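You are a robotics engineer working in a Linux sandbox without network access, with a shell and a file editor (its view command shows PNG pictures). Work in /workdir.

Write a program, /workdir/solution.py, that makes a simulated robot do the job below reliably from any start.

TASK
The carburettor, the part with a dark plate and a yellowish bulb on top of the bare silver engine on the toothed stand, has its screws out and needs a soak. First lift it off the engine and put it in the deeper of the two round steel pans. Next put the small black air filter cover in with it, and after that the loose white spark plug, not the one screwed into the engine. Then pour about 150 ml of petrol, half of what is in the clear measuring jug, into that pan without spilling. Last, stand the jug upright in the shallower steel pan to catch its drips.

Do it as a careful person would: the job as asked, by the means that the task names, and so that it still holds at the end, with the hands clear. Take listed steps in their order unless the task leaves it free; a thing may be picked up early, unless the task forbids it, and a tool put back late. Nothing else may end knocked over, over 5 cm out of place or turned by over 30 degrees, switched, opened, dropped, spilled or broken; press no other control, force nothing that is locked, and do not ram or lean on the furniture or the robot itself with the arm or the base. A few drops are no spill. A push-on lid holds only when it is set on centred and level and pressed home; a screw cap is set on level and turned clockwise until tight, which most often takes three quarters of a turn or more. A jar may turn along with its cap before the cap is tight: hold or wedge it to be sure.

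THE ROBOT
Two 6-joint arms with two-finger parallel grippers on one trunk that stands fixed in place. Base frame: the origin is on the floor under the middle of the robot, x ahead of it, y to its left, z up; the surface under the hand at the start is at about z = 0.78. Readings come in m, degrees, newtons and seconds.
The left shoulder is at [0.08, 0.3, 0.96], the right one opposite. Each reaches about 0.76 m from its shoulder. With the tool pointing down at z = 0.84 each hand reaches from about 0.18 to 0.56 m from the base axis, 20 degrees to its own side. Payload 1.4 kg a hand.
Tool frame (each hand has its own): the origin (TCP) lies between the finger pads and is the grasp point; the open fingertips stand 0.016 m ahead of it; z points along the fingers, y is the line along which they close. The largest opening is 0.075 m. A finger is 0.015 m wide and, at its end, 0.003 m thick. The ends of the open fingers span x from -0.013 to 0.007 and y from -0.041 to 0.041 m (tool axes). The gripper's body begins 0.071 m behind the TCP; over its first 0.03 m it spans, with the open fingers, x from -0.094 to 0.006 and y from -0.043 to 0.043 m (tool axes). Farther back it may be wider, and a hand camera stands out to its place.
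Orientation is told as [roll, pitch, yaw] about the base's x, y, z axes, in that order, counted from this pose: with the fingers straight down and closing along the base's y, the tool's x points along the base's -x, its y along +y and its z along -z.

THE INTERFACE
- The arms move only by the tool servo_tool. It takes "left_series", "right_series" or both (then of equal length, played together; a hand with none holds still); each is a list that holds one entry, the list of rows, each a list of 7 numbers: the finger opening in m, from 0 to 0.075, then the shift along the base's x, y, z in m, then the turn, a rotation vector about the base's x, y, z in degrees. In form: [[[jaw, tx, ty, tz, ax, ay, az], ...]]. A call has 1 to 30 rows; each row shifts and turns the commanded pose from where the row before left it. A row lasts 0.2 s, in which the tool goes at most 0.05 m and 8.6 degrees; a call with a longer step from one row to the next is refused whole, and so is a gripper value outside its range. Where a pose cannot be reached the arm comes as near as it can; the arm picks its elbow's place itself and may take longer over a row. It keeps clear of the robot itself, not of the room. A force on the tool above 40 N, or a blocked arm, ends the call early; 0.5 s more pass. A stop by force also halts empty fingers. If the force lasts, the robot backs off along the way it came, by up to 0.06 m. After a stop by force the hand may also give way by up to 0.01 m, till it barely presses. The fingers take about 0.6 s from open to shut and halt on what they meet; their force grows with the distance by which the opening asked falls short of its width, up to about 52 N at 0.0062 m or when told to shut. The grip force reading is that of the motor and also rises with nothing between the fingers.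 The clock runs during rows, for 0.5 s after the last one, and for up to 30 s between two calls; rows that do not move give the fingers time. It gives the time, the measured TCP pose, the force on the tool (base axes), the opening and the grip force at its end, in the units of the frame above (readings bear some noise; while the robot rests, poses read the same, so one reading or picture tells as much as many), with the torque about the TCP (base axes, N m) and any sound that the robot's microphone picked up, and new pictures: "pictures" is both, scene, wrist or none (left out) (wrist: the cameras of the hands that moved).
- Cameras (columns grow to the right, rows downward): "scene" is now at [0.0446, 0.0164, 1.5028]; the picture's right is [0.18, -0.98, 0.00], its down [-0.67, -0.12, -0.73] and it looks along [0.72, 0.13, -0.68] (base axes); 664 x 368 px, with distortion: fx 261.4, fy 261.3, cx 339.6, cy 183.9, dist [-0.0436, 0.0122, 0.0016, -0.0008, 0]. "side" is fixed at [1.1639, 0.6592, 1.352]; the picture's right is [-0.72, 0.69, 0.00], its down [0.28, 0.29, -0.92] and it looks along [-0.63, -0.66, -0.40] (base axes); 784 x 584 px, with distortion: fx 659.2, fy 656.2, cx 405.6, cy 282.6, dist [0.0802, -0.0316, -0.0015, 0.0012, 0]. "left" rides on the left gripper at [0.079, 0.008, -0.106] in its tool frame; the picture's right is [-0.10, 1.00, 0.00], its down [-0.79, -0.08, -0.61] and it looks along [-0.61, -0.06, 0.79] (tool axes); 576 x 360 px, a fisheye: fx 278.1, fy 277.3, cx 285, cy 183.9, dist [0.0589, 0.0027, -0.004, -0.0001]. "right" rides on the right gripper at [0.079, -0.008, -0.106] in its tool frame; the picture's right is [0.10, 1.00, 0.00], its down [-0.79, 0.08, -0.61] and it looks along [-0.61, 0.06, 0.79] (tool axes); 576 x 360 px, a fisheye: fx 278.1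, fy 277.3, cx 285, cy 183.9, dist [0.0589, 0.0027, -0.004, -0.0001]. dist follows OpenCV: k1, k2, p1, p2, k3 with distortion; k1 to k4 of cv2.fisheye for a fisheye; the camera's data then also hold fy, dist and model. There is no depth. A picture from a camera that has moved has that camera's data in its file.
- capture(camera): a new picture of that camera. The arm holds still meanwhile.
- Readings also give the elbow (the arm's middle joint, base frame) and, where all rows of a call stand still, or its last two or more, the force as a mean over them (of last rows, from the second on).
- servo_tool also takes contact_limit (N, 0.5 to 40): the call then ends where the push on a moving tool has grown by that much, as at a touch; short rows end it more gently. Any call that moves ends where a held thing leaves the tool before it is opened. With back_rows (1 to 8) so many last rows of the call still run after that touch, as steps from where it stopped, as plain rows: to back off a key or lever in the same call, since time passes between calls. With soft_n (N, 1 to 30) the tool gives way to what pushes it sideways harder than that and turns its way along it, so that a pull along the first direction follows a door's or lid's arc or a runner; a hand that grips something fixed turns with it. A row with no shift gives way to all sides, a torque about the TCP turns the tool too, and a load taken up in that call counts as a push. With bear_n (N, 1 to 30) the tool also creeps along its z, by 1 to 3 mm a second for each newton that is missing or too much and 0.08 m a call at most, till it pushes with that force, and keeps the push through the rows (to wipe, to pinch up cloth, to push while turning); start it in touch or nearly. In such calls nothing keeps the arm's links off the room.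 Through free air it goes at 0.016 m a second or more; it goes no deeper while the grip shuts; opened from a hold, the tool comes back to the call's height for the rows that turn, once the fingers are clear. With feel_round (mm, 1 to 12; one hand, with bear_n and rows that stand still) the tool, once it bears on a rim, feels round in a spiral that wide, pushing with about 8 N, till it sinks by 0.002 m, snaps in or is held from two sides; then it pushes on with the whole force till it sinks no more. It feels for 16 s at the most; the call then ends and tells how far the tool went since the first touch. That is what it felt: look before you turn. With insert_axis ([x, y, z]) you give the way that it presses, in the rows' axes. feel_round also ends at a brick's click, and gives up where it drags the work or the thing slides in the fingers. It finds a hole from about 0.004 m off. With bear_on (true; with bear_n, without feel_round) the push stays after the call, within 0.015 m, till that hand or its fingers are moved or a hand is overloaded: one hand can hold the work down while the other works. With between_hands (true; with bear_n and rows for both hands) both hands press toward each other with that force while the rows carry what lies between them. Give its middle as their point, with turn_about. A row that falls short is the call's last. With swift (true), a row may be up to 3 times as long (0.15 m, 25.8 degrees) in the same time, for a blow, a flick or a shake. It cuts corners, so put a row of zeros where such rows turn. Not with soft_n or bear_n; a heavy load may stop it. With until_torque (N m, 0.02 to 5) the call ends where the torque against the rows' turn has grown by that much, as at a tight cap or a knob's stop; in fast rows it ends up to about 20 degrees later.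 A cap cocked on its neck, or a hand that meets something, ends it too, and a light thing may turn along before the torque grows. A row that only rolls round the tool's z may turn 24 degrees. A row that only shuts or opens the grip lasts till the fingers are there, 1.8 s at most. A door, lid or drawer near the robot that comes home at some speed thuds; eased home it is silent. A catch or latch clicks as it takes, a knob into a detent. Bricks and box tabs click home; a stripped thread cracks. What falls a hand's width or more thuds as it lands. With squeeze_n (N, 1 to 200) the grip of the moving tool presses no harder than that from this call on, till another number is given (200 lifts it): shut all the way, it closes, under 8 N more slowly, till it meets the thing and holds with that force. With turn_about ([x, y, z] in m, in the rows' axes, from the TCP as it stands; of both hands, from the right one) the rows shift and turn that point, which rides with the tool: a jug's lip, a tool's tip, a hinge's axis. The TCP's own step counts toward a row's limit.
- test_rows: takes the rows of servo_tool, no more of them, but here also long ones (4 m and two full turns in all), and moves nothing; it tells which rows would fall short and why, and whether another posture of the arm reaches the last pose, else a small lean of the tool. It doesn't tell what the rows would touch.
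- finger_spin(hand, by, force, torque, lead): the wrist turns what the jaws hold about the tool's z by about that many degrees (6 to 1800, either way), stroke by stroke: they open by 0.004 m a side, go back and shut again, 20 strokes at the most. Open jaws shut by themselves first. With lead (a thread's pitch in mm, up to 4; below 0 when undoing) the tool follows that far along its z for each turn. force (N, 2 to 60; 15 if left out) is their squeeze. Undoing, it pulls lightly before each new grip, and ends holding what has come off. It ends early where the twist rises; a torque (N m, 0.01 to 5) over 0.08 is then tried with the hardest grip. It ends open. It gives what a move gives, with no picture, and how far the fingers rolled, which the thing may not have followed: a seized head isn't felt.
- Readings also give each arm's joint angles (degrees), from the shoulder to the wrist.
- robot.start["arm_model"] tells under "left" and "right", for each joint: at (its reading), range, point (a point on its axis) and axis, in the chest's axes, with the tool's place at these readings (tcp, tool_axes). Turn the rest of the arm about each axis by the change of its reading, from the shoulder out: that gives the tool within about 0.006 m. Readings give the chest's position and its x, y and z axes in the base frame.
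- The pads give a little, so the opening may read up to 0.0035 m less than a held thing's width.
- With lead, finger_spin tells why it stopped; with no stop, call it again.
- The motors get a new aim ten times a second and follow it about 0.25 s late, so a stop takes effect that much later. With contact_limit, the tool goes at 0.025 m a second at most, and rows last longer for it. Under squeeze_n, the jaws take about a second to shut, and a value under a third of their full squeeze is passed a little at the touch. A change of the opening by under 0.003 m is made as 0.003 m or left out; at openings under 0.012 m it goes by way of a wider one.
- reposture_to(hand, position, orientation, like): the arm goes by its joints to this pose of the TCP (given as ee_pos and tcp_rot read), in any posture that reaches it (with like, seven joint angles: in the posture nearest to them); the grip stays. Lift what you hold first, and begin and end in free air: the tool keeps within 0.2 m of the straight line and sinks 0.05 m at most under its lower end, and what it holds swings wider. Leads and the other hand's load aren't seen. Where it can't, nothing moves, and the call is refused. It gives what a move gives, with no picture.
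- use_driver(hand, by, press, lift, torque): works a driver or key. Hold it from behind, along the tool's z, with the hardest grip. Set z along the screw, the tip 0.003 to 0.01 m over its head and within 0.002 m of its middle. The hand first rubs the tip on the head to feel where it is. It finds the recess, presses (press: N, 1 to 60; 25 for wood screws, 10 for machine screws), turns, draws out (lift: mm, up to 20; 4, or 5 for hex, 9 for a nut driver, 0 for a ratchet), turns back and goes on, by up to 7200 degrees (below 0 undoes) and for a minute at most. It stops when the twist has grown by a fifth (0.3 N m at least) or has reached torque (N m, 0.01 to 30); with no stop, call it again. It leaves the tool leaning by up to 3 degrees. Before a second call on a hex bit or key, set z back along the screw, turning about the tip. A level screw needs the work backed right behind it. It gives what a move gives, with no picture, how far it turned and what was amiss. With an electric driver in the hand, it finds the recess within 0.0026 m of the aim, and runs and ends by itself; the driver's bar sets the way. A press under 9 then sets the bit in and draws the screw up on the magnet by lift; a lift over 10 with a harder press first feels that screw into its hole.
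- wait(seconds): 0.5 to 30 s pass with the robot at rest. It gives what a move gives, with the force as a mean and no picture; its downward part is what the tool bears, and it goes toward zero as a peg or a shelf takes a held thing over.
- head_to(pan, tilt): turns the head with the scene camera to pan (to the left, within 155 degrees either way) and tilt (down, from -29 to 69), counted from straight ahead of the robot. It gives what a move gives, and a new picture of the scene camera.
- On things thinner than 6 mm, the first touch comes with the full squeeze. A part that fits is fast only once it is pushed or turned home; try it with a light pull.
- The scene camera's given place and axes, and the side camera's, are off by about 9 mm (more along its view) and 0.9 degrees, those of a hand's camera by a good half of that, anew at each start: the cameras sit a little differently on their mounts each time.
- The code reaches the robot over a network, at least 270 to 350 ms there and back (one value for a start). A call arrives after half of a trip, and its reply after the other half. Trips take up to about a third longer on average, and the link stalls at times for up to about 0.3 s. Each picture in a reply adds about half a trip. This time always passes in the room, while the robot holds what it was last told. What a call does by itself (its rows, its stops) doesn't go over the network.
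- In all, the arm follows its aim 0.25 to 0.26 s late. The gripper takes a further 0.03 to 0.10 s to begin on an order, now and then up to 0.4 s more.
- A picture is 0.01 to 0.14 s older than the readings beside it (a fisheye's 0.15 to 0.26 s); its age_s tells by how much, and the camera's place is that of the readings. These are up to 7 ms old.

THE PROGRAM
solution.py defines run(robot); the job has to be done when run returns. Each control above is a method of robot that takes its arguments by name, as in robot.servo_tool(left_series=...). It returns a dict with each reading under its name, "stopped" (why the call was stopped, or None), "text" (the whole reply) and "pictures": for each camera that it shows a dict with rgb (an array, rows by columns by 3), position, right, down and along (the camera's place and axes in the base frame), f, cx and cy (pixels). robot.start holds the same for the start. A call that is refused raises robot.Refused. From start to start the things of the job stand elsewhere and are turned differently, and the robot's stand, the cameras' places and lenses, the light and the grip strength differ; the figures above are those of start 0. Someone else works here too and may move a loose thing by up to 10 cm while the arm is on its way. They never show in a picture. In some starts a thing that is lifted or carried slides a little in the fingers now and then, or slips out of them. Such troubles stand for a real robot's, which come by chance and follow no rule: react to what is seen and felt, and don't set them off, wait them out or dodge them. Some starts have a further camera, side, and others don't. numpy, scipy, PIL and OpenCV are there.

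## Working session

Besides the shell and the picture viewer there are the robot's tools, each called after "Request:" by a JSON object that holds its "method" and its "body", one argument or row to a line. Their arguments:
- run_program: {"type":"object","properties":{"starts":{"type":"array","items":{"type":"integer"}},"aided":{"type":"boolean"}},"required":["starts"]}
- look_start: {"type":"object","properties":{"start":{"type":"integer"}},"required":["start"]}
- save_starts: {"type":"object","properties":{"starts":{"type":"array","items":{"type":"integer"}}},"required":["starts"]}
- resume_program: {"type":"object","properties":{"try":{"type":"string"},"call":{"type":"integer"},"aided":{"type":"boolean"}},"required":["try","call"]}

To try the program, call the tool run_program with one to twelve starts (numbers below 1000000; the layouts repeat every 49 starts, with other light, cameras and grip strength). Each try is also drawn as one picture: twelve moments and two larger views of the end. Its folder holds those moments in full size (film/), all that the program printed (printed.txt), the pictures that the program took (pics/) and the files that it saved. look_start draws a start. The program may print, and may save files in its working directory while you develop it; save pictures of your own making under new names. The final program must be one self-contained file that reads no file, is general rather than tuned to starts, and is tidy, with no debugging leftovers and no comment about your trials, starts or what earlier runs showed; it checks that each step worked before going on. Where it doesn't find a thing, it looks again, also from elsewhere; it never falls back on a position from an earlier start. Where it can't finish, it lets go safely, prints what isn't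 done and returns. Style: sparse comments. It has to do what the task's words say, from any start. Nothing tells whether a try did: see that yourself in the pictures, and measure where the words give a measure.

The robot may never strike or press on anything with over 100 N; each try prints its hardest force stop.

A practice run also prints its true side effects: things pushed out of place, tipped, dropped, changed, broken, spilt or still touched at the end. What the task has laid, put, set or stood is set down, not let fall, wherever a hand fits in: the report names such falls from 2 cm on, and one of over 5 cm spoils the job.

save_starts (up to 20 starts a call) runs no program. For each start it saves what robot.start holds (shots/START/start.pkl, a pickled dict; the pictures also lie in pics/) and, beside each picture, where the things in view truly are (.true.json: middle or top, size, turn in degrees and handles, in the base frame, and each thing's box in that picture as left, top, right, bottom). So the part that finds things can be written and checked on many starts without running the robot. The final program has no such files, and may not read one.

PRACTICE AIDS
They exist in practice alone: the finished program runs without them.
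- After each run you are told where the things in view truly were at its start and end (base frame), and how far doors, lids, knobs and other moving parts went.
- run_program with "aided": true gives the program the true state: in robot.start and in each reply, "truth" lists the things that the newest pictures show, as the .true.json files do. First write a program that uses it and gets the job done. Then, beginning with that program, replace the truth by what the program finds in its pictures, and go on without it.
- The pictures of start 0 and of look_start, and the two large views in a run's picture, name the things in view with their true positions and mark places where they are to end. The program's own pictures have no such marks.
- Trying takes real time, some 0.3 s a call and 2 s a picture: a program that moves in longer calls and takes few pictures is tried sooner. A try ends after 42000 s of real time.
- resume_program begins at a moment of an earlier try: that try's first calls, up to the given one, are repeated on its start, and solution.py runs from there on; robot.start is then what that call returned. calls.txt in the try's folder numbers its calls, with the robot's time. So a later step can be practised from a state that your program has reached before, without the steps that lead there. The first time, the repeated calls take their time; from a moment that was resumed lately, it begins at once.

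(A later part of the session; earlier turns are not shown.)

Request:
{"method": "run_program", "body": {
  "starts": [40,41,42,43,44,45,46,47,48,71],
  "aided": false
}}

```text
start 40: the program ran to its end; ended at 892 s after 350 calls; force stops 0; side effects: none; picture: runs/027_start40/film.png
truly, at the start (base frame, m): carburettor middle [0.512, 0.174, 1.049], turned -125.0 degrees; steel wash tin middle [0.389, -0.127, 0.809], turned -132.0 degrees; air filter cover middle [0.424, 0.395, 0.793], turned -48.0 degrees; new spark plug middle [0.35, 0.284, 0.789], turned -90.0 degrees; measuring jug middle [0.56, -0.432, 0.852], turned 19.0 degrees; screw dish middle [0.647, -0.143, 0.801], turned -37.0 degrees; starter cup middle [0.491, 0.187, 0.982], turned to 0.0 degrees (shut 0.0, open 360.0); sprocket engine stand middle [0.507, 0.165, 0.85], turned -90.0 degrees; bare engine middle [0.506, 0.18, 0.985], turned -125.0 degrees; choke lever middle [0.483, 0.198, 1.059], turned to 0.0 degrees (shut 0.0, open 40.0); intake block middle [0.517, 0.159, 1.021], turned -125.0 degrees; primer bulb middle [0.499, 0.133, 1.046], slid to -0.0 (shut 0.0, open 0.006); stop switch wire middle [0.589, 0.237, 0.992]; throttle lever middle [0.531, 0.138, 1.046], turned to -0.0 degrees (shut 0.0, open 60.0); spark plug middle [0.571, 0.113, 0.97], turned -125.0 degrees; oily cotton rag middle [0.612, -0.638, 0.794]
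truly, at the end (base frame, m): carburettor middle [0.382, -0.127, 0.802], turned -170.0 degrees; steel wash tin middle [0.391, -0.127, 0.809], turned -133.0 degrees; air filter cover middle [0.372, -0.125, 0.834], turned -161.0 degrees; new spark plug middle [0.435, -0.133, 0.793], turned 59.0 degrees; measuring jug middle [0.655, -0.153, 0.866], turned -59.0 degrees; screw dish middle [0.647, -0.143, 0.801], turned -37.0 degrees
truly, parts that move: starter cup turns from 0 (shut) to 360 (open) degrees: 0 at the start, 0 to 0 on the way, 0 at the end; choke lever turns from 0 (shut) to 40 (open) degrees: 0 at the start, 0 to 0.1 on the way, 0.1 at the end; primer bulb slides from 0 (shut) to 6 (open) mm: -0 at the start, -0 to -0 on the way, -0 at the end; throttle lever turns from 0 (shut) to 60 (open) degrees: -0 at the start, -0 to -0 on the way, -0 at the end
Done; poured about 155 of 300 ml.

start 41: the program ran to its end; ended at 867 s after 345 calls; force stops 0; side effects: none; picture: runs/027_start41/film.png
truly, at the start (base frame, m): carburettor middle [0.512, 0.224, 1.049], turned -125.0 degrees; steel wash tin middle [0.432, -0.016, 0.809], turned 97.0 degrees; air filter cover middle [0.525, 0.415, 0.793], turned 82.0 degrees; new spark plug middle [0.35, 0.334, 0.789], turned -90.0 degrees; measuring jug middle [0.478, -0.384, 0.852], turned 80.0 degrees; screw dish middle [0.67, -0.25, 0.801], turned 144.0 degrees; sprocket engine stand middle [0.507, 0.215, 0.85], turned -90.0 degrees; starter cup middle [0.491, 0.237, 0.982], turned to 0.0 degrees (shut 0.0, open 360.0); bare engine middle [0.506, 0.23, 0.985], turned -125.0 degrees; choke lever middle [0.483, 0.248, 1.059], turned to 0.0 degrees (shut 0.0, open 40.0);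 intake block middle [0.517, 0.209, 1.021], turned -125.0 degrees; primer bulb middle [0.499, 0.183, 1.046], slid to -0.0 (shut 0.0, open 0.006); throttle lever middle [0.531, 0.188, 1.046], turned to -0.0 degrees (shut 0.0, open 60.0); stop switch wire middle [0.589, 0.287, 0.992]; spark plug middle [0.571, 0.163, 0.97], turned -125.0 degrees; oily cotton rag middle [0.612, -0.588, 0.794]
truly, at the end (base frame, m): carburettor middle [0.429, -0.008, 0.802], turned -153.0 degrees; steel wash tin middle [0.434, -0.017, 0.809], turned 98.0 degrees; air filter cover middle [0.413, -0.008, 0.834], turned 10.0 degrees; new spark plug middle [0.475, -0.048, 0.792], turned -153.0 degrees; measuring jug middle [0.67, -0.263, 0.866], turned -64.0 degrees; screw dish middle [0.67, -0.25, 0.801], turned 144.0 degrees; starter cup middle [0.491, 0.237, 0.982], turned to 0.0 degrees (shut 0.0, open 360.0); bare engine middle [0.506, 0.23, 0.985], turned -125.0 degrees
truly, parts that move: starter cup turns from 0 (shut) to 360 (open) degrees: 0 at the start, 0 to 0 on the way, 0 at the end; choke lever turns from 0 (shut) to 40 (open) degrees: 0 at the start, 0 to 0 on the way, 0 at the end; primer bulb slides from 0 (shut) to 6 (open) mm: -0 at the start, -0 to -0 on the way, -0 at the end; throttle lever turns from 0 (shut) to 60 (open) degrees: -0 at the start, -0 to -0 on the way, -0 at the end; toolbox hasp turns from 186 (shut) to 0 (open) degrees: -0 at the start, -0 to -0 on the way, -0 at the end
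Done; poured about 155 of 291 ml.

start 42: the program ran to its end; ended at 813 s after 314 calls; force stops 0; side effects: none; picture: runs/027_start42/film.png
truly, at the start (base frame, m): carburettor middle [0.562, 0.124, 1.049], turned -125.0 degrees; steel wash tin middle [0.453, -0.137, 0.809], turned 8.0 degrees; air filter cover middle [0.456, 0.405, 0.793], turned -23.0 degrees; new spark plug middle [0.4, 0.234, 0.789], turned -90.0 degrees; measuring jug middle [0.449, -0.371, 0.852], turned -75.0 degrees; screw dish middle [0.721, -0.166, 0.801], turned 128.0 degrees; starter cup middle [0.541, 0.137, 0.982], turned to 0.0 degrees (shut 0.0, open 360.0); sprocket engine stand middle [0.557, 0.115, 0.85], turned -90.0 degrees; bare engine middle [0.556, 0.13, 0.985], turned -125.0 degrees; choke lever middle [0.533, 0.148, 1.059], turned to 0.0 degrees (shut 0.0, open 40.0); stop switch wire middle [0.639, 0.187, 0.992]; intake block middle [0.567, 0.109, 1.021], turned -125.0 degrees; primer bulb middle [0.549, 0.083, 1.046], slid to -0.0 (shut 0.0, open 0.006); throttle lever middle [0.581, 0.088, 1.046], turned to -0.0 degrees (shut 0.0, open 60.0); spark plug middle [0.621, 0.063, 0.97], turned -125.0 degrees
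truly, at the end (base frame, m): carburettor middle [0.449, -0.139, 0.802], turned -160.0 degrees; steel wash tin middle [0.456, -0.137, 0.809], turned 8.0 degrees; air filter cover middle [0.434, -0.156, 0.828], turned -149.0 degrees; new spark plug middle [0.501, -0.134, 0.792], turned -38.0 degrees; measuring jug middle [0.725, -0.177, 0.866], turned -66.0 degrees; screw dish middle [0.721, -0.166, 0.801], turned 128.0 degrees
truly, parts that move: starter cup turns from 0 (shut) to 360 (open) degrees: 0 at the start, 0 to 0 on the way, 0 at the end; choke lever turns from 0 (shut) to 40 (open) degrees: 0 at the start, 0 to 0 on the way, 0 at the end; primer bulb slides from 0 (shut) to 6 (open) mm: -0 at the start, -0 to -0 on the way, -0 at the end; throttle lever turns from 0 (shut) to 60 (open) degrees: -0 at the start, -0 to -0 on the way, -0 at the end
Done; poured about 142 of 302 ml.

start 43: the program ran to its end; ended at 781 s after 264 calls; force stops 0; side effects: none; picture: runs/027_start43/film.png
truly, at the start (base frame, m): carburettor middle [0.512, 0.174, 1.049], turned -125.0 degrees; steel wash tin middle [0.563, -0.108, 0.809], turned -19.0 degrees; air filter cover middle [0.402, 0.377, 0.793], turned -99.0 degrees; new spark plug middle [0.35, 0.284, 0.789], turned -90.0 degrees; measuring jug middle [0.563, -0.395, 0.852], turned 96.0 degrees; screw dish middle [0.758, -0.196, 0.801], turned -93.0 degrees; starter cup middle [0.491, 0.187, 0.982], turned to 0.0 degrees (shut 0.0, open 360.0); sprocket engine stand middle [0.507, 0.165, 0.85], turned -90.0 degrees; bare engine middle [0.506, 0.18, 0.985], turned -125.0 degrees; choke lever middle [0.483, 0.198, 1.059], turned to 0.0 degrees (shut 0.0, open 40.0); intake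 block middle [0.517, 0.159, 1.021], turned -125.0 degrees; primer bulb middle [0.499, 0.133, 1.046], slid to -0.0 (shut 0.0, open 0.006); stop switch wire middle [0.589, 0.237, 0.992]; throttle lever middle [0.531, 0.138, 1.046], turned to -0.0 degrees (shut 0.0, open 60.0); spark plug middle [0.571, 0.113, 0.97], turned -125.0 degrees; oily cotton rag middle [0.612, -0.638, 0.794]
truly, at the end (base frame, m): carburettor middle [0.556, -0.107, 0.802], turned -139.0 degrees; steel wash tin middle [0.563, -0.108, 0.809], turned -19.0 degrees; air filter cover middle [0.546, -0.112, 0.834], turned -140.0 degrees; new spark plug middle [0.606, -0.09, 0.792], turned -36.0 degrees; measuring jug middle [0.549, -0.409, 0.852], turned -176.0 degrees; screw dish middle [0.758, -0.196, 0.801], turned -93.0 degrees; oily cotton rag middle [0.612, -0.638, 0.794]; throttle lever middle [0.566, -0.147, 0.799], turned to -0.0 degrees (shut 0.0, open 60.0); primer bulb middle [0.534, -0.143, 0.799], slid to -0.0 (shut 0.0, open 0.006); choke lever middle [0.534, -0.077, 0.812], turned to 0.0 degrees (shut 0.0, open 40.0)
truly, parts that move: starter cup turns from 0 (shut) to 360 (open) degrees: 0 at the start, 0 to 0 on the way, 0 at the end; choke lever turns from 0 (shut) to 40 (open) degrees: 0 at the start, 0 to 0 on the way, 0 at the end; primer bulb slides from 0 (shut) to 6 (open) mm: -0 at the start, -0 to -0 on the way, -0 at the end; throttle lever turns from 0 (shut) to 60 (open) degrees: -0 at the start, -0 to -0 on the way, -0 at the end
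Trouble: no free way for the arm
Trouble: no free way for the arm
Trouble: no free way for the arm
Trouble: no free way for the arm
Trouble: no free way for the arm
Not done (no free way for the arm): pour the petrol; stand the jug in the shallow pan
Trouble: no free way for the arm
Trouble: no free way for the arm
Trouble: no free way for the arm

start 44: the program ran to its end; ended at 929 s after 364 calls; force stops 0; side effects: none; picture: runs/027_start44/film.png
truly, at the start (base frame, m): carburettor middle [0.462, 0.174, 1.049], turned -125.0 degrees; steel wash tin middle [0.368, -0.115, 0.809], turned -146.0 degrees; air filter cover middle [0.383, 0.464, 0.793], turned -30.0 degrees; new spark plug middle [0.3, 0.284, 0.789], turned -90.0 degrees; measuring jug middle [0.36, -0.371, 0.852], turned -18.0 degrees; screw dish middle [0.659, -0.187, 0.801], turned 68.0 degrees; sprocket engine stand middle [0.457, 0.165, 0.85], turned -90.0 degrees; starter cup middle [0.441, 0.187, 0.982], turned to 0.0 degrees (shut 0.0, open 360.0); bare engine middle [0.456, 0.18, 0.985], turned -125.0 degrees; choke lever middle [0.433, 0.198, 1.059], turned to 0.0 degrees (shut 0.0, open 40.0); intake block middle [0.467, 0.159, 1.021], turned -125.0 degrees; stop switch wire middle [0.539, 0.237, 0.992]; primer bulb middle [0.449, 0.133, 1.046], slid to -0.0 (shut 0.0, open 0.006); throttle lever middle [0.481, 0.138, 1.046], turned to -0.0 degrees (shut 0.0, open 60.0); spark plug middle [0.521, 0.113, 0.97], turned -125.0 degrees; oily cotton rag middle [0.562, -0.638, 0.794]
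truly, at the end (base frame, m): carburettor middle [0.362, -0.113, 0.802], turned -171.0 degrees; steel wash tin middle [0.369, -0.118, 0.809], turned -148.0 degrees; air filter cover middle [0.344, -0.1, 0.833], turned -168.0 degrees; new spark plug middle [0.393, -0.158, 0.793], turned 3.0 degrees; measuring jug middle [0.665, -0.194, 0.866], turned -44.0 degrees; screw dish middle [0.659, -0.187, 0.801], turned 68.0 degrees; starter cup middle [0.441, 0.187, 0.982], turned to 0.0 degrees (shut 0.0, open 360.0); bare engine middle [0.456, 0.18, 0.985], turned -125.0 degrees
truly, parts that move: starter cup turns from 0 (shut) to 360 (open) degrees: 0 at the start, 0 to 0 on the way, 0 at the end; choke lever turns from 0 (shut) to 40 (open) degrees: 0 at the start, 0 to 0.2 on the way, 0.2 at the end; primer bulb slides from 0 (shut) to 6 (open) mm: -0 at the start, -0 to -0 on the way, -0 at the end; throttle lever turns from 0 (shut) to 60 (open) degrees: -0 at the start, -0 to -0 on the way, -0 at the end; toolbox hasp turns from 186 (shut) to 0 (open) degrees: -0 at the start, -0 to -0 on the way, -0 at the end
Trouble: the air filter cover has been moved
Done; poured about 146 of 308 ml.

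start 45: the program ran to its end; ended at 934 s after 388 calls; force stops 0; side effects: none; picture: runs/027_start45/film.png
truly, at the start (base frame, m): carburettor middle [0.512, 0.124, 1.049], turned -125.0 degrees; steel wash tin middle [0.404, -0.124, 0.809], turned -116.0 degrees; air filter cover middle [0.387, 0.409, 0.793], turned -100.0 degrees; new spark plug middle [0.35, 0.234, 0.789], turned -90.0 degrees; measuring jug middle [0.407, -0.392, 0.852], turned -149.0 degrees; screw dish middle [0.698, -0.303, 0.801], turned -98.0 degrees; starter cup middle [0.491, 0.137, 0.982], turned to 0.0 degrees (shut 0.0, open 360.0); sprocket engine stand middle [0.507, 0.115, 0.85], turned -90.0 degrees; bare engine middle [0.506, 0.13, 0.985], turned -125.0 degrees; choke lever middle [0.483, 0.148, 1.059], turned to 0.0 degrees (shut 0.0, open 40.0); stop switch wire middle [0.589, 0.187, 0.992]; intake block middle [0.517, 0.109, 1.021], turned -125.0 degrees; primer bulb middle [0.499, 0.083, 1.046], slid to -0.0 (shut 0.0, open 0.006); oily cotton rag middle [0.612, -0.688, 0.794]
truly, at the end (base frame, m): carburettor middle [0.402, -0.111, 0.802], turned -171.0 degrees; steel wash tin middle [0.406, -0.125, 0.809], turned -114.0 degrees; air filter cover middle [0.393, -0.109, 0.834], turned -160.0 degrees; new spark plug middle [0.44, -0.158, 0.798], turned -157.0 degrees; measuring jug middle [0.705, -0.313, 0.866], turned -68.0 degrees; screw dish middle [0.698, -0.303, 0.801], turned -98.0 degrees
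truly, parts that move: starter cup turns from 0 (shut) to 360 (open) degrees: 0 at the start, 0 to 0 on the way, 0 at the end; choke lever turns from 0 (shut) to 40 (open) degrees: 0 at the start, 0 to 0.1 on the way, 0.1 at the end; primer bulb slides from 0 (shut) to 6 (open) mm: -0 at the start, -0 to -0 on the way, -0 at the end; toolbox hasp turns from 186 (shut) to 0 (open) degrees: -0 at the start, -0 to -0 on the way, -0 at the end; throttle lever turns from 0 (shut) to 60 (open) degrees: -0 at the start, -0 to -0 on the way, -0 at the end
Done; poured about 152 of 302 ml.

start 46: the program ran to its end; ended at 781 s after 302 calls; force stops 0; side effects: none; picture: runs/027_start46/film.png
truly, at the start (base frame, m): carburettor middle [0.512, 0.124, 1.049], turned -125.0 degrees; steel wash tin middle [0.456, -0.133, 0.809], turned 86.0 degrees; air filter cover middle [0.493, 0.35, 0.793], turned 71.0 degrees; new spark plug middle [0.35, 0.234, 0.789], turned -90.0 degrees; measuring jug middle [0.484, -0.508, 0.852], turned -130.0 degrees; screw dish middle [0.699, -0.228, 0.801], turned -139.0 degrees; starter cup middle [0.491, 0.137, 0.982], turned to 0.0 degrees (shut 0.0, open 360.0); sprocket engine stand middle [0.507, 0.115, 0.85], turned -90.0 degrees; bare engine middle [0.506, 0.13, 0.985], turned -125.0 degrees; choke lever middle [0.483, 0.148, 1.059], turned to 0.0 degrees (shut 0.0, open 40.0); stop switch wire middle [0.589, 0.187, 0.992]; intake block middle [0.517, 0.109, 1.021], turned -125.0 degrees; primer bulb middle [0.499, 0.083, 1.046], slid to -0.0 (shut 0.0, open 0.006); throttle lever middle [0.531, 0.088, 1.046], turned to -0.0 degrees (shut 0.0, open 60.0); spark plug middle [0.571, 0.063, 0.97], turned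 -125.0 degrees
truly, at the end (base frame, m): carburettor middle [0.45, -0.133, 0.802], turned -155.0 degrees; steel wash tin middle [0.457, -0.133, 0.809], turned 86.0 degrees; air filter cover middle [0.44, -0.13, 0.834], turned 20.0 degrees; new spark plug middle [0.502, -0.135, 0.793], turned 45.0 degrees; measuring jug middle [0.706, -0.234, 0.866], turned -61.0 degrees; screw dish middle [0.699, -0.228, 0.801], turned -139.0 degrees
truly, parts that move: starter cup turns from 0 (shut) to 360 (open) degrees: 0 at the start, 0 to 0 on the way, 0 at the end; choke lever turns from 0 (shut) to 40 (open) degrees: 0 at the start, 0 to 0.1 on the way, 0.1 at the end; primer bulb slides from 0 (shut) to 6 (open) mm: -0 at the start, -0 to -0 on the way, -0 at the end; throttle lever turns from 0 (shut) to 60 (open) degrees: -0 at the start, -0 to -0 on the way, -0 at the end; toolbox hasp turns from 186 (shut) to 0 (open) degrees: -0 at the start, -0 to -0 on the way, -0 at the end
Done; poured about 150 of 309 ml.

start 47: the program ran to its end; ended at 812 s after 311 calls; force stops 0; side effects: none; picture: runs/027_start47/film.png
truly, at the start (base frame, m): carburettor middle [0.462, 0.224, 1.049], turned -125.0 degrees; steel wash tin middle [0.351, -0.095, 0.809], turned 97.0 degrees; air filter cover middle [0.486, 0.431, 0.793], turned 72.0 degrees; new spark plug middle [0.3, 0.334, 0.789], turned -90.0 degrees; measuring jug middle [0.427, -0.426, 0.852], turned -83.0 degrees; screw dish middle [0.598, -0.043, 0.801], turned -122.0 degrees; starter cup middle [0.441, 0.237, 0.982], turned to 0.0 degrees (shut 0.0, open 360.0); sprocket engine stand middle [0.457, 0.215, 0.85], turned -90.0 degrees; bare engine middle [0.456, 0.23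, 0.985], turned -125.0 degrees; stop switch wire middle [0.539, 0.287, 0.992]; choke lever middle [0.433, 0.248, 1.059], turned to 0.0 degrees (shut 0.0, open 40.0); intake block middle [0.467, 0.209, 1.021], turned -125.0 degrees; primer bulb middle [0.449, 0.183, 1.046], slid to -0.0 (shut 0.0, open 0.006); throttle lever middle [0.481, 0.188, 1.046], turned to -0.0 degrees (shut 0.0, open 60.0); spark plug middle [0.521, 0.163, 0.97], turned -125.0 degrees; oily cotton rag middle [0.562, -0.588, 0.794]
truly, at the end (base frame, m): carburettor middle [0.346, -0.093, 0.802], turned -168.0 degrees; steel wash tin middle [0.353, -0.095, 0.809], turned 97.0 degrees; air filter cover middle [0.336, -0.088, 0.834], turned 19.0 degrees; new spark plug middle [0.396, -0.099, 0.793], turned -34.0 degrees; measuring jug middle [0.431, -0.424, 0.852], turned -81.0 degrees; screw dish middle [0.598, -0.043, 0.801], turned -122.0 degrees; starter cup middle [0.441, 0.237, 0.982], turned to 0.0 degrees (shut 0.0, open 360.0); bare engine middle [0.456, 0.23, 0.985], turned -125.0 degrees; intake block middle [0.467, 0.209, 1.021], turned -125.0 degrees; stop switch wire middle [0.539, 0.287, 0.992]; sprocket engine stand middle [0.457, 0.215, 0.85], turned -90.0 degrees
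truly, parts that move: starter cup turns from 0 (shut) to 360 (open) degrees: 0 at the start, 0 to 0 on the way, 0 at the end; choke lever turns from 0 (shut) to 40 (open) degrees: 0 at the start, 0 to 0 on the way, 0 at the end; primer bulb slides from 0 (shut) to 6 (open) mm: -0 at the start, -0 to -0 on the way, -0 at the end; throttle lever turns from 0 (shut) to 60 (open) degrees: -0 at the start, -0 to -0 on the way, -0 at the end; toolbox hasp turns from 186 (shut) to 0 (open) degrees: -0 at the start, -0 to -0 on the way, -0 at the end
Trouble: the shallow pan is out of reach
Trouble: the shallow pan is out of reach
Trouble: the shallow pan is out of reach
Trouble: the shallow pan is out of reach
Not done (the shallow pan is out of reach): stand the jug in the shallow pan

start 48: the program ran to its end; ended at 1037 s after 406 calls; force stops 0; side effects: none; picture: runs/027_start48/film.png
truly, at the start (base frame, m): carburettor middle [0.462, 0.124, 1.049], turned -125.0 degrees; steel wash tin middle [0.337, -0.145, 0.809], turned -148.0 degrees; air filter cover middle [0.348, 0.424, 0.793], turned 38.0 degrees; new spark plug middle [0.3, 0.234, 0.789], turned -90.0 degrees; measuring jug middle [0.403, -0.4, 0.852], turned 174.0 degrees; screw dish middle [0.614, -0.194, 0.801], turned -86.0 degrees; sprocket engine stand middle [0.457, 0.115, 0.85], turned -90.0 degrees; starter cup middle [0.441, 0.137, 0.982], turned to 0.0 degrees (shut 0.0, open 360.0); bare engine middle [0.456, 0.13, 0.985], turned -125.0 degrees; stop switch wire middle [0.539, 0.187, 0.992]; choke lever middle [0.433, 0.148, 1.059], turned to 0.0 degrees (shut 0.0, open 40.0); intake block middle [0.467, 0.109, 1.021], turned -125.0 degrees; primer bulb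 middle [0.449, 0.083, 1.046], slid to -0.0 (shut 0.0, open 0.006); spark plug middle [0.521, 0.063, 0.97], turned -125.0 degrees; throttle lever middle [0.481, 0.088, 1.046], turned to -0.0 degrees (shut 0.0, open 60.0)
truly, at the end (base frame, m): carburettor middle [0.336, -0.136, 0.802], turned -166.0 degrees; steel wash tin middle [0.341, -0.145, 0.809], turned -150.0 degrees; air filter cover middle [0.328, -0.134, 0.834], turned 22.0 degrees; new spark plug middle [0.378, -0.149, 0.792], turned 19.0 degrees; measuring jug middle [0.622, -0.198, 0.866], turned -40.0 degrees; screw dish middle [0.614, -0.194, 0.801], turned -86.0 degrees; throttle lever middle [0.327, -0.176, 0.799], turned to -0.0 degrees (shut 0.0, open 60.0); primer bulb middle [0.3, -0.158, 0.799], slid to -0.0 (shut 0.0, open 0.006)
truly, parts that move: starter cup turns from 0 (shut) to 360 (open) degrees: 0 at the start, 0 to 0 on the way, 0 at the end; choke lever turns from 0 (shut) to 40 (open) degrees: 0 at the start, 0 to 0 on the way, 0 at the end; primer bulb slides from 0 (shut) to 6 (open) mm: -0 at the start, -0 to -0 on the way, -0 at the end; throttle lever turns from 0 (shut) to 60 (open) degrees: -0 at the start, -0 to -0 on the way, -0 at the end; toolbox hasp turns from 186 (shut) to 0 (open) degrees: -0 at the start, -0 to -0 on the way, -0 at the end
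Trouble: stopped in row 10 (left hand): the held thing left the tool; the commanded pose is now the measured one
Done; poured about 152 of 300 ml.

start 71: the simulator could not run this start; take another
```

View /workdir/runs/027_start43/film.png

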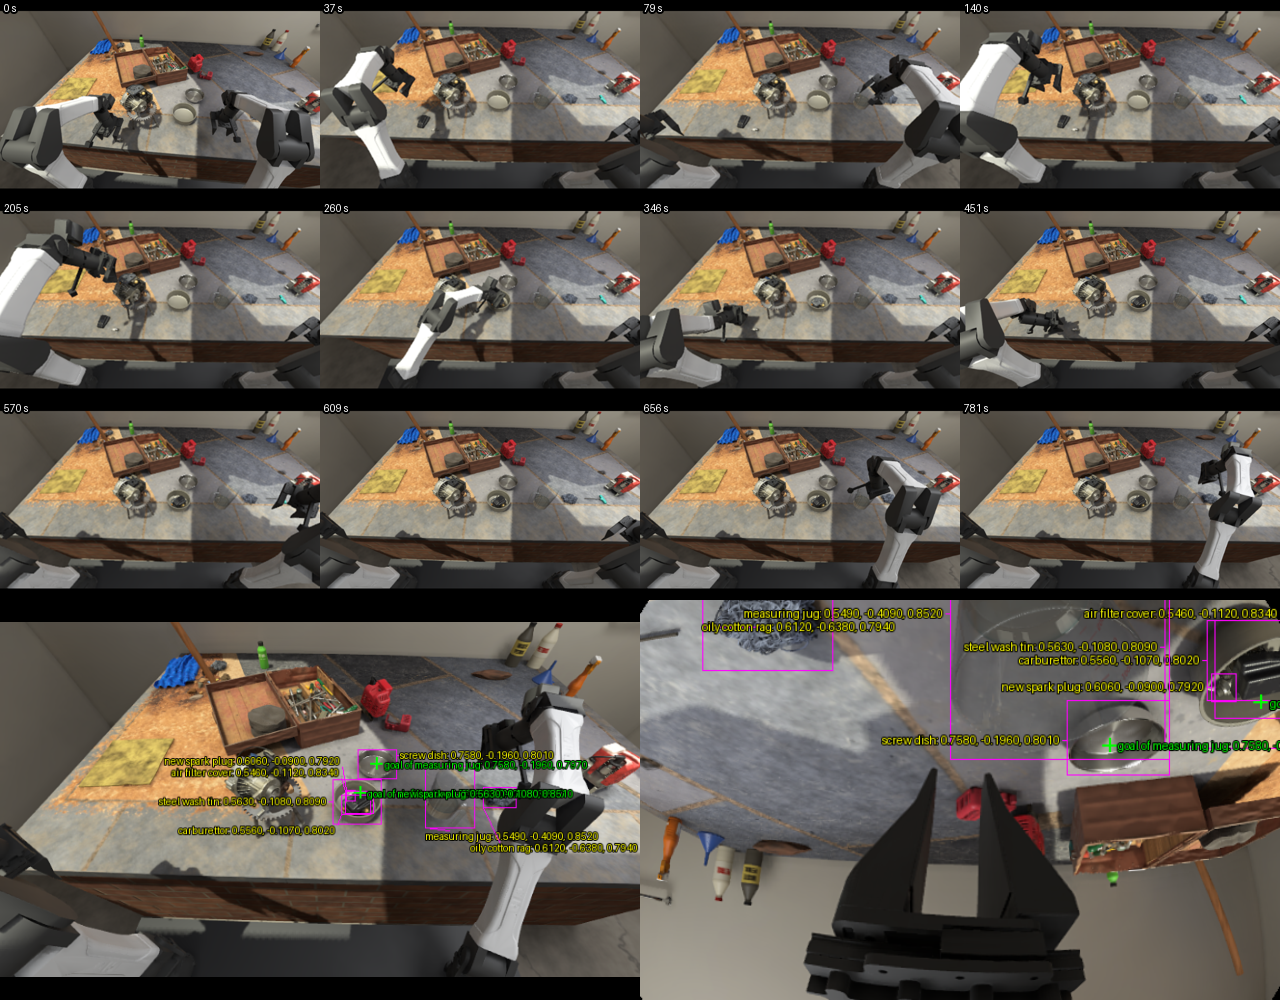

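View /workdir/runs/027_start47/film.png

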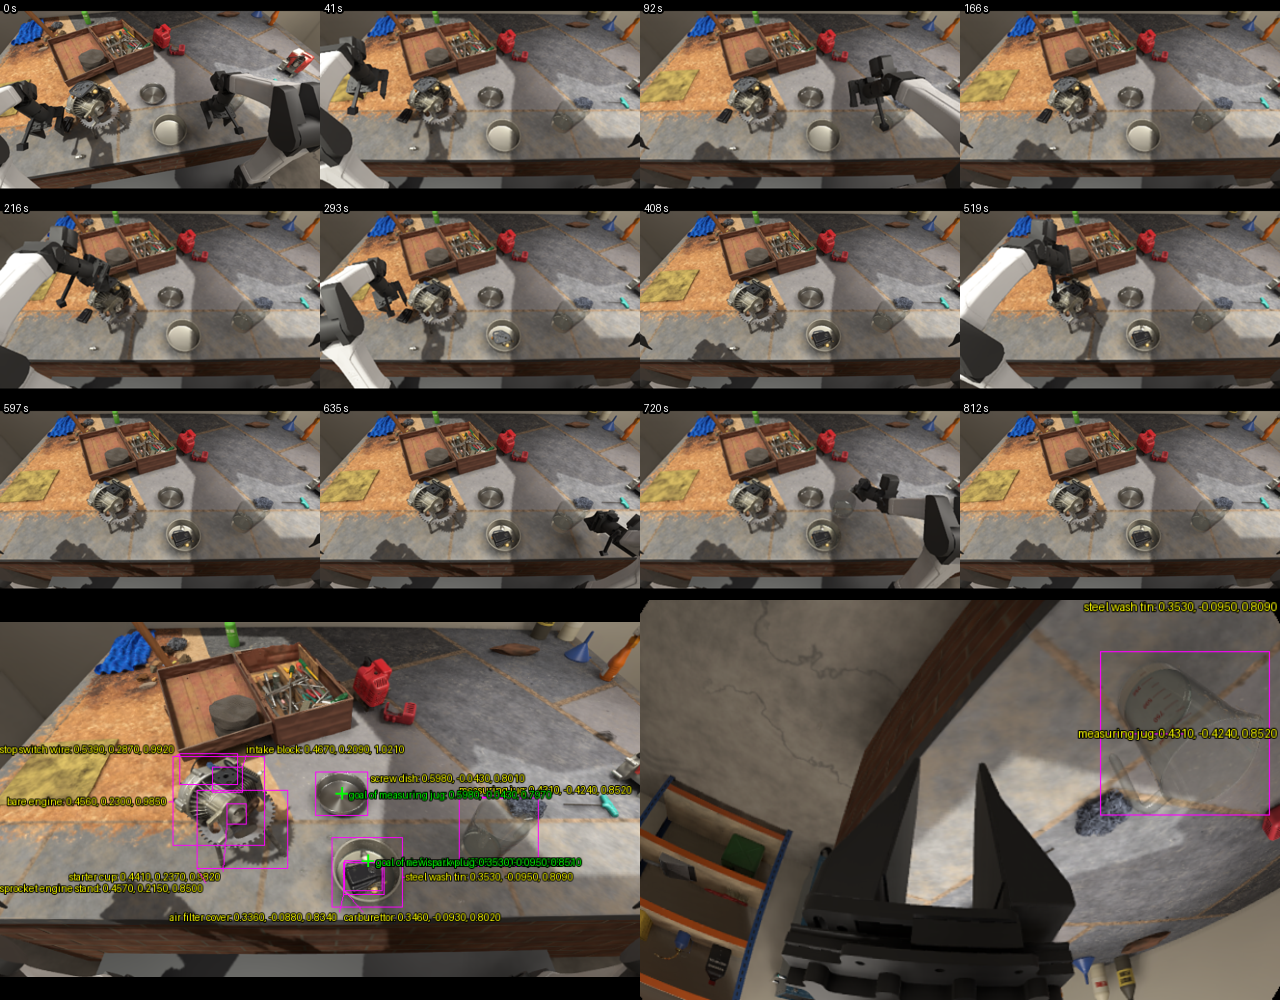

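```bash
cd /workdir; tail -32 runs/027_start43/calls.txt; ls runs/027_start43 runs/027_start43/pics | tail -40; cat src/d_plan.py
```

```text
233 645.8 s capture
234 646.7 s capture
235 649.6 s servo_tool
236 650.7 s servo_tool
237 651.8 s servo_tool
238 652.9 s servo_tool
239 654.1 s servo_tool
240 654.5 s capture
241 655.5 s capture
242 658.7 s servo_tool
243 659.8 s servo_tool
244 662.0 s servo_tool
245 663.1 s servo_tool
246 664.3 s servo_tool
247 665.4 s servo_tool
248 667.1 s servo_tool
249 668.5 s wait
250 670.4 s servo_tool
251 677.3 s servo_tool
252 679.8 s servo_tool
253 681.4 s servo_tool
254 682.5 s servo_tool
255 683.7 s servo_tool
256 685.8 s servo_tool
257 689.0 s servo_tool
258 702.8 s wait
259 716.0 s wait
260 729.1 s wait
261 741.8 s wait
262 754.4 s wait
263 767.6 s wait
264 780.6 s wait
209_left.json
209_left.png
219_left.json
219_left.png
220_scene.json
220_scene.png
228_left.json
228_left.png
233_scene.json
233_scene.png
236_right.json
236_right.png
238_right.json
238_right.png
240_right.json
240_right.png
244_scene.json
244_scene.png
247_right.json
247_right.png
249_right.json
249_right.png
251_right.json
251_right.png
255_scene.json
255_scene.png
258_right.json
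258_right.png
260_right.json
260_right.png
262_right.json
262_right.png
268_right.json
268_right.png
269_scene.json
269_scene.png
275_right.json
275_right.png
276_scene.json
276_scene.png
from c_arm import *
CELL = 0.002


def hand_balls(opening):
    """The gripper and its camera as balls (x, y, z, radius) in tool axes."""
    balls = []
    for s in (-1, 1):
        balls += [(x, s * (opening / 2 + r), z, r) for x, z, r in (
            (0.005, 0.014, 0.002), (-0.001, 0.014, 0.002), (0.004, 0.003, 0.003), (-0.009, 0.002, 0.003),
            (0.002, -0.009, 0.005), (-0.018, -0.012, 0.005), (0.0, -0.023, 0.008), (-0.030, -0.028, 0.007),
            (-0.003, -0.041, 0.012), (-0.025, -0.046, 0.011), (-0.050, -0.048, 0.009), (-0.005, -0.060, 0.015),
            (-0.035, -0.062, 0.014), (-0.062, -0.063, 0.013), (-0.085, -0.064, 0.012))]
    balls += [(x, y, -0.084, 0.018) for x in (-0.010, -0.044, -0.078) for y in (-0.028, 0.0, 0.028)]
    balls += [(-0.044, 0, z, 0.035) for z in (-0.115, -0.145, -0.175)]
    balls += [(x, 0, -0.114, 0.011) for x in (0.0, 0.02, 0.04, 0.06)] + [(0.085, 0, -0.114, 0.022)]
    return np.array(balls)


def arm_balls(arm, q, opening=None):
    """Centres and radii of the balls of the hand, a held thing and the arm, for an array of joint readings."""
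    T, points, links = arm.cal.true_frames(arm.side, q)
    balls = hand_balls(arm.jaw if opening is None else opening)
    if arm.load:
        balls = np.vstack([balls, np.c_[arm.held, np.zeros(len(arm.load.points))]])
    centres = balls[:, :3] @ np.swapaxes(T[:, :3, :3], 1, 2) + T[:, None, :3, 3]
    outward = links[3] @ (arm.chain.axes[4] * np.sign(arm.chain.axes[4] @ arm.chain.out))
    elbow, bend, wrist = points[2:5]
    rest = [wrist + 0.06 * outward, bend + 0.02 * outward] + [bend + s * (elbow - bend) for s in np.linspace(0, 1, 6)]
    radii = np.r_[balls[:, 3], 0.043, 0.043, 0.047, 0.04, 0.04, 0.04, 0.045, 0.055]
    return np.concatenate([centres, np.stack(rest, 1)], 1), radii


def box_distance(p, low, high):
    d = np.maximum(np.asarray(low) - p, p - np.asarray(high))
    return np.linalg.norm(np.maximum(d, 0), axis=-1) + np.minimum(d.max(-1), 0)


def solid_distance(solid, p):
    """Signed distance from points to a box or a rod, or to a prism, a drum or a flared wall along z."""
    kind, a, b = solid[:3]
    if kind == "box":
        return box_distance(p, a, b)
    if kind == "prism":
        run = np.roll(a, -1, 0) - a
        out = np.c_[run[:, 1], -run[:, 0]] / np.linalg.norm(run, axis=1)[:, None]
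        side = (p[..., :2] @ out.T - (a * out).sum(1)).max(-1)
        return box_distance(np.stack([side, p[..., 2]], -1), (-1, b[0]), (0, b[1]))
    if kind != "rod":
        p = np.stack([np.hypot(p[..., 0], p[..., 1]), p[..., 2]], -1)
    if kind == "drum":
        return box_distance(p, (-a, b[0]), (a, b[1]))
    p, run = p - a, np.subtract(b, a)
    p = p - np.clip(p @ run / (run @ run), 0, 1)[..., None] * run + 1e-9
    far = np.linalg.norm(p, axis=-1)
    return far - (far / np.linalg.norm(p / solid[3], axis=-1) if np.ndim(solid[3]) else solid[3])


def resting_heights(relief, points, spots):
    """How high a thing with these points lies at each spot; spots count from the middle of the relief."""
    cells = np.round((points[:, :2] + spots[:, None, :2]) / CELL).astype(int) + len(relief) // 2
    return (relief[tuple(np.moveaxis(cells.clip(0, len(relief) - 1), -1, 0))] - points[:, 2]).max(1)


class World:
    """What the arms must keep clear of: each entry is a pose and solids in that pose's axes."""

    def __init__(self):
        self.edge = 0.15
        self.things = {
            "bench": (np.eye(4), [("box", (0.15, -2, 0), (3, 2, BENCH))]),
            "trunk": (np.eye(4), [("box", (-0.2, -0.42, 0.7), (0.152, 0.42, 0.91)), ("drum", 0.04, (0.8, 1.6))]
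                      + [("rod", np.array([0.08, y, 0.9]), (0.08, y, 0.98), 0.033) for y in (-0.3, 0.3)])}

    def distance(self, points, skip=()):
        best = np.full(points.shape[:-1], 1.0)
        for name, (T, solids) in self.things.items():
            if name not in skip:
                local = apply(inv(T), points)
                for solid in solids:
                    best = np.minimum(best, solid_distance(solid, local))
        return best

    def relief(self, centre, half, skip=()):
        """Heights of the things' tops on a square grid."""
        u = np.arange(-half, half + CELL / 2, CELL)
        points = np.dstack(np.meshgrid(u, u, indexing="ij") + (np.full((len(u),) * 2, 0.12),)) + centre
        for _ in range(40):
            points[..., 2] -= np.maximum(self.distance(points, skip), 0)
        return points[..., 2]

    def lowered(self, T, points, spare=0.0, skip=()):
        """The pose to which a thing with these points sinks before it meets something."""
        for _ in range(12):
            T = shifted(T, UP * (spare - self.distance(apply(T, points), skip).min()))
        return T

    def clearance(self, arm, q, opening=None, skip=()):
        """Least gap for each row of joint readings; -1 where they are out of range."""
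        q = np.atleast_2d(q)
        ok = arm.chain.room(q) > 0
        gaps = np.full(len(q), -1.0)
        if ok.any():
            centres, radii = arm_balls(arm, q[ok], opening)
            gaps[ok] = (self.distance(centres, skip) - radii).min(1)
        return gaps

    def stopovers(self, arm, ends, count, rng):
        """Random postures on the way between two others."""
        swings = [bearing(T[:3, 3] - arm.foot) for T in arm.chain.forward(ends)]
        share = rng.uniform(-0.15, 1.15, count)
        swing = swings[0] + share * (swings[1] - swings[0]) + rng.normal(0, 6, count)
        far, high = rng.uniform(0.16, 0.55, count), BENCH + 0.06 + 0.38 * rng.random(count) ** 1.7
        q = arm.chain.solve(np.array([pose(tool_axes(s, lean), arm.foot * (1, 1, 0) + heading(s) * r + UP * z)
                                      for s, r, z, lean in zip(swing, far, high, rng.uniform(-10, 55, count))]))
        share = np.clip(share + rng.normal(0, 0.4, count), 0, 1)[:, None]
        q[:, 4:] = (ends[0] + share * (ends[1] - ends[0]))[:, 4:]
        near = ends[rng.integers(2, size=count // 8)] + rng.normal(0, 0.13, (count // 8, 6))
        return np.vstack([q, near])

    def route(self, arm, goal, margin=0.03):
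        """Joint readings that lead the arm round the things to the goal, or None. A load is kept low."""
        ends = np.array([np.clip(arm.q, arm.chain.low + 0.01, arm.chain.high - 0.01), goal])
        weights = np.array([0.4, 0.4, 0.35, 0.22, 0.18, 0.08])
        end_gaps = np.minimum(self.clearance(arm, ends), margin) - 0.002

        def leg(a, b):
            n = max(1, math.ceil(np.linalg.norm((b - a) * weights) / 0.015))
            return a + (b - a) * np.arange(1, n + 1)[:, None] / n

        def free(qs):
            near = np.linalg.norm((qs[:, None] - ends) * weights, axis=-1)
            return self.clearance(arm, qs) >= np.minimum((end_gaps + 0.15 * near).min(1), margin)

        if arm.chain.room(ends[1]) <= 0:
            return None
        if free(leg(*ends)).all():
            return leg(*ends)
        rng = np.random.default_rng(0)
        for count in (1500, 3000):
            nodes = self.stopovers(arm, ends, count, rng)
            nodes = np.vstack([ends, nodes[free(nodes) & (arm.chain.room(nodes) > 4)]])
            span = np.linalg.norm((nodes[:, None] - nodes) * weights, axis=-1)
            x, _, z = arm.chain.forward(nodes)[:, :3, 3].T
            brink = np.maximum(self.edge + 0.03 + 0.6 * (z - BENCH) - x, 0)
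            toll = 1 + bool(arm.load) * (150 * (z - BENCH) ** 2 + 100 * brink)
            close = span <= np.sort(span, 1)[:, min(20, len(nodes) - 1), None]
            cost = (close | close.T) * (span + 0.01) * (toll + toll[:, None])
            known = set()
            for _ in range(300):
                before = csgraph.dijkstra(cost, indices=0, return_predecessors=True)[1]
                if before[1] < 0:
                    break
                stops = [1]
                while stops[0]:
                    stops.insert(0, before[stops[0]])
                for a, b in set(zip(stops, stops[1:])) - known:
                    if free(leg(nodes[a], nodes[b])).all():
                        known.add((a, b))
                    else:
                        cost[a, b] = cost[b, a] = 0
                if known.issuperset(zip(stops, stops[1:])):
                    path = []
                    while len(stops) > 1:
                        k = max(k for k in range(1, len(stops)) if (k <= 2 or not arm.load)
                                and free(leg(*nodes[stops][[0, k]])).all())
                        path += list(leg(*nodes[stops][[0, k]])) + [nodes[stops[k]]]
                        stops = stops[k:]
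                    return np.array(path[:-1])
        return None

    def choose(self, arm, options, opening=None, touch=(), room=4, least=0.002):
        """Of (cost, poses, result), the cheapest that the arm can do. It may come right up to what it may touch."""
        best = (np.inf, None)
        if options:
            q = arm.cal.joints_for(arm.side, [poses for _, poses, _ in options])
            rooms = arm.chain.room(q).min(1)
            costs = np.array([cost for cost, _, _ in options]) + 0.5 * np.maximum(0, 20 - rooms)
            others = set(self.things) - set(touch)
            for k in np.argsort(costs):
                if costs[k] > best[0]:
                    break
                if rooms[k] > room and self.clearance(arm, q[k], opening, others).min() > -0.001:
                    free = self.clearance(arm, q[k], opening, touch).min()
                    cost = costs[k] + 400 * max(0, least + 0.018 - free)
                    if free > least and cost < best[0]:
                        best = (cost, options[k][2])
        return best[1]


def aimed(point, far, azimuth, lean, roll=0.0):
    """The tool's pose from which its camera sees the point just past the fingertips."""
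    R = tool_axes(azimuth, lean, roll)
    return pose(R, point - R @ (np.array([0.08, 0, -0.106]) + far * np.array([-0.39, 0, 0.92])))


def back(T, far):
    return T @ pose(p=(0, 0, -far))
```

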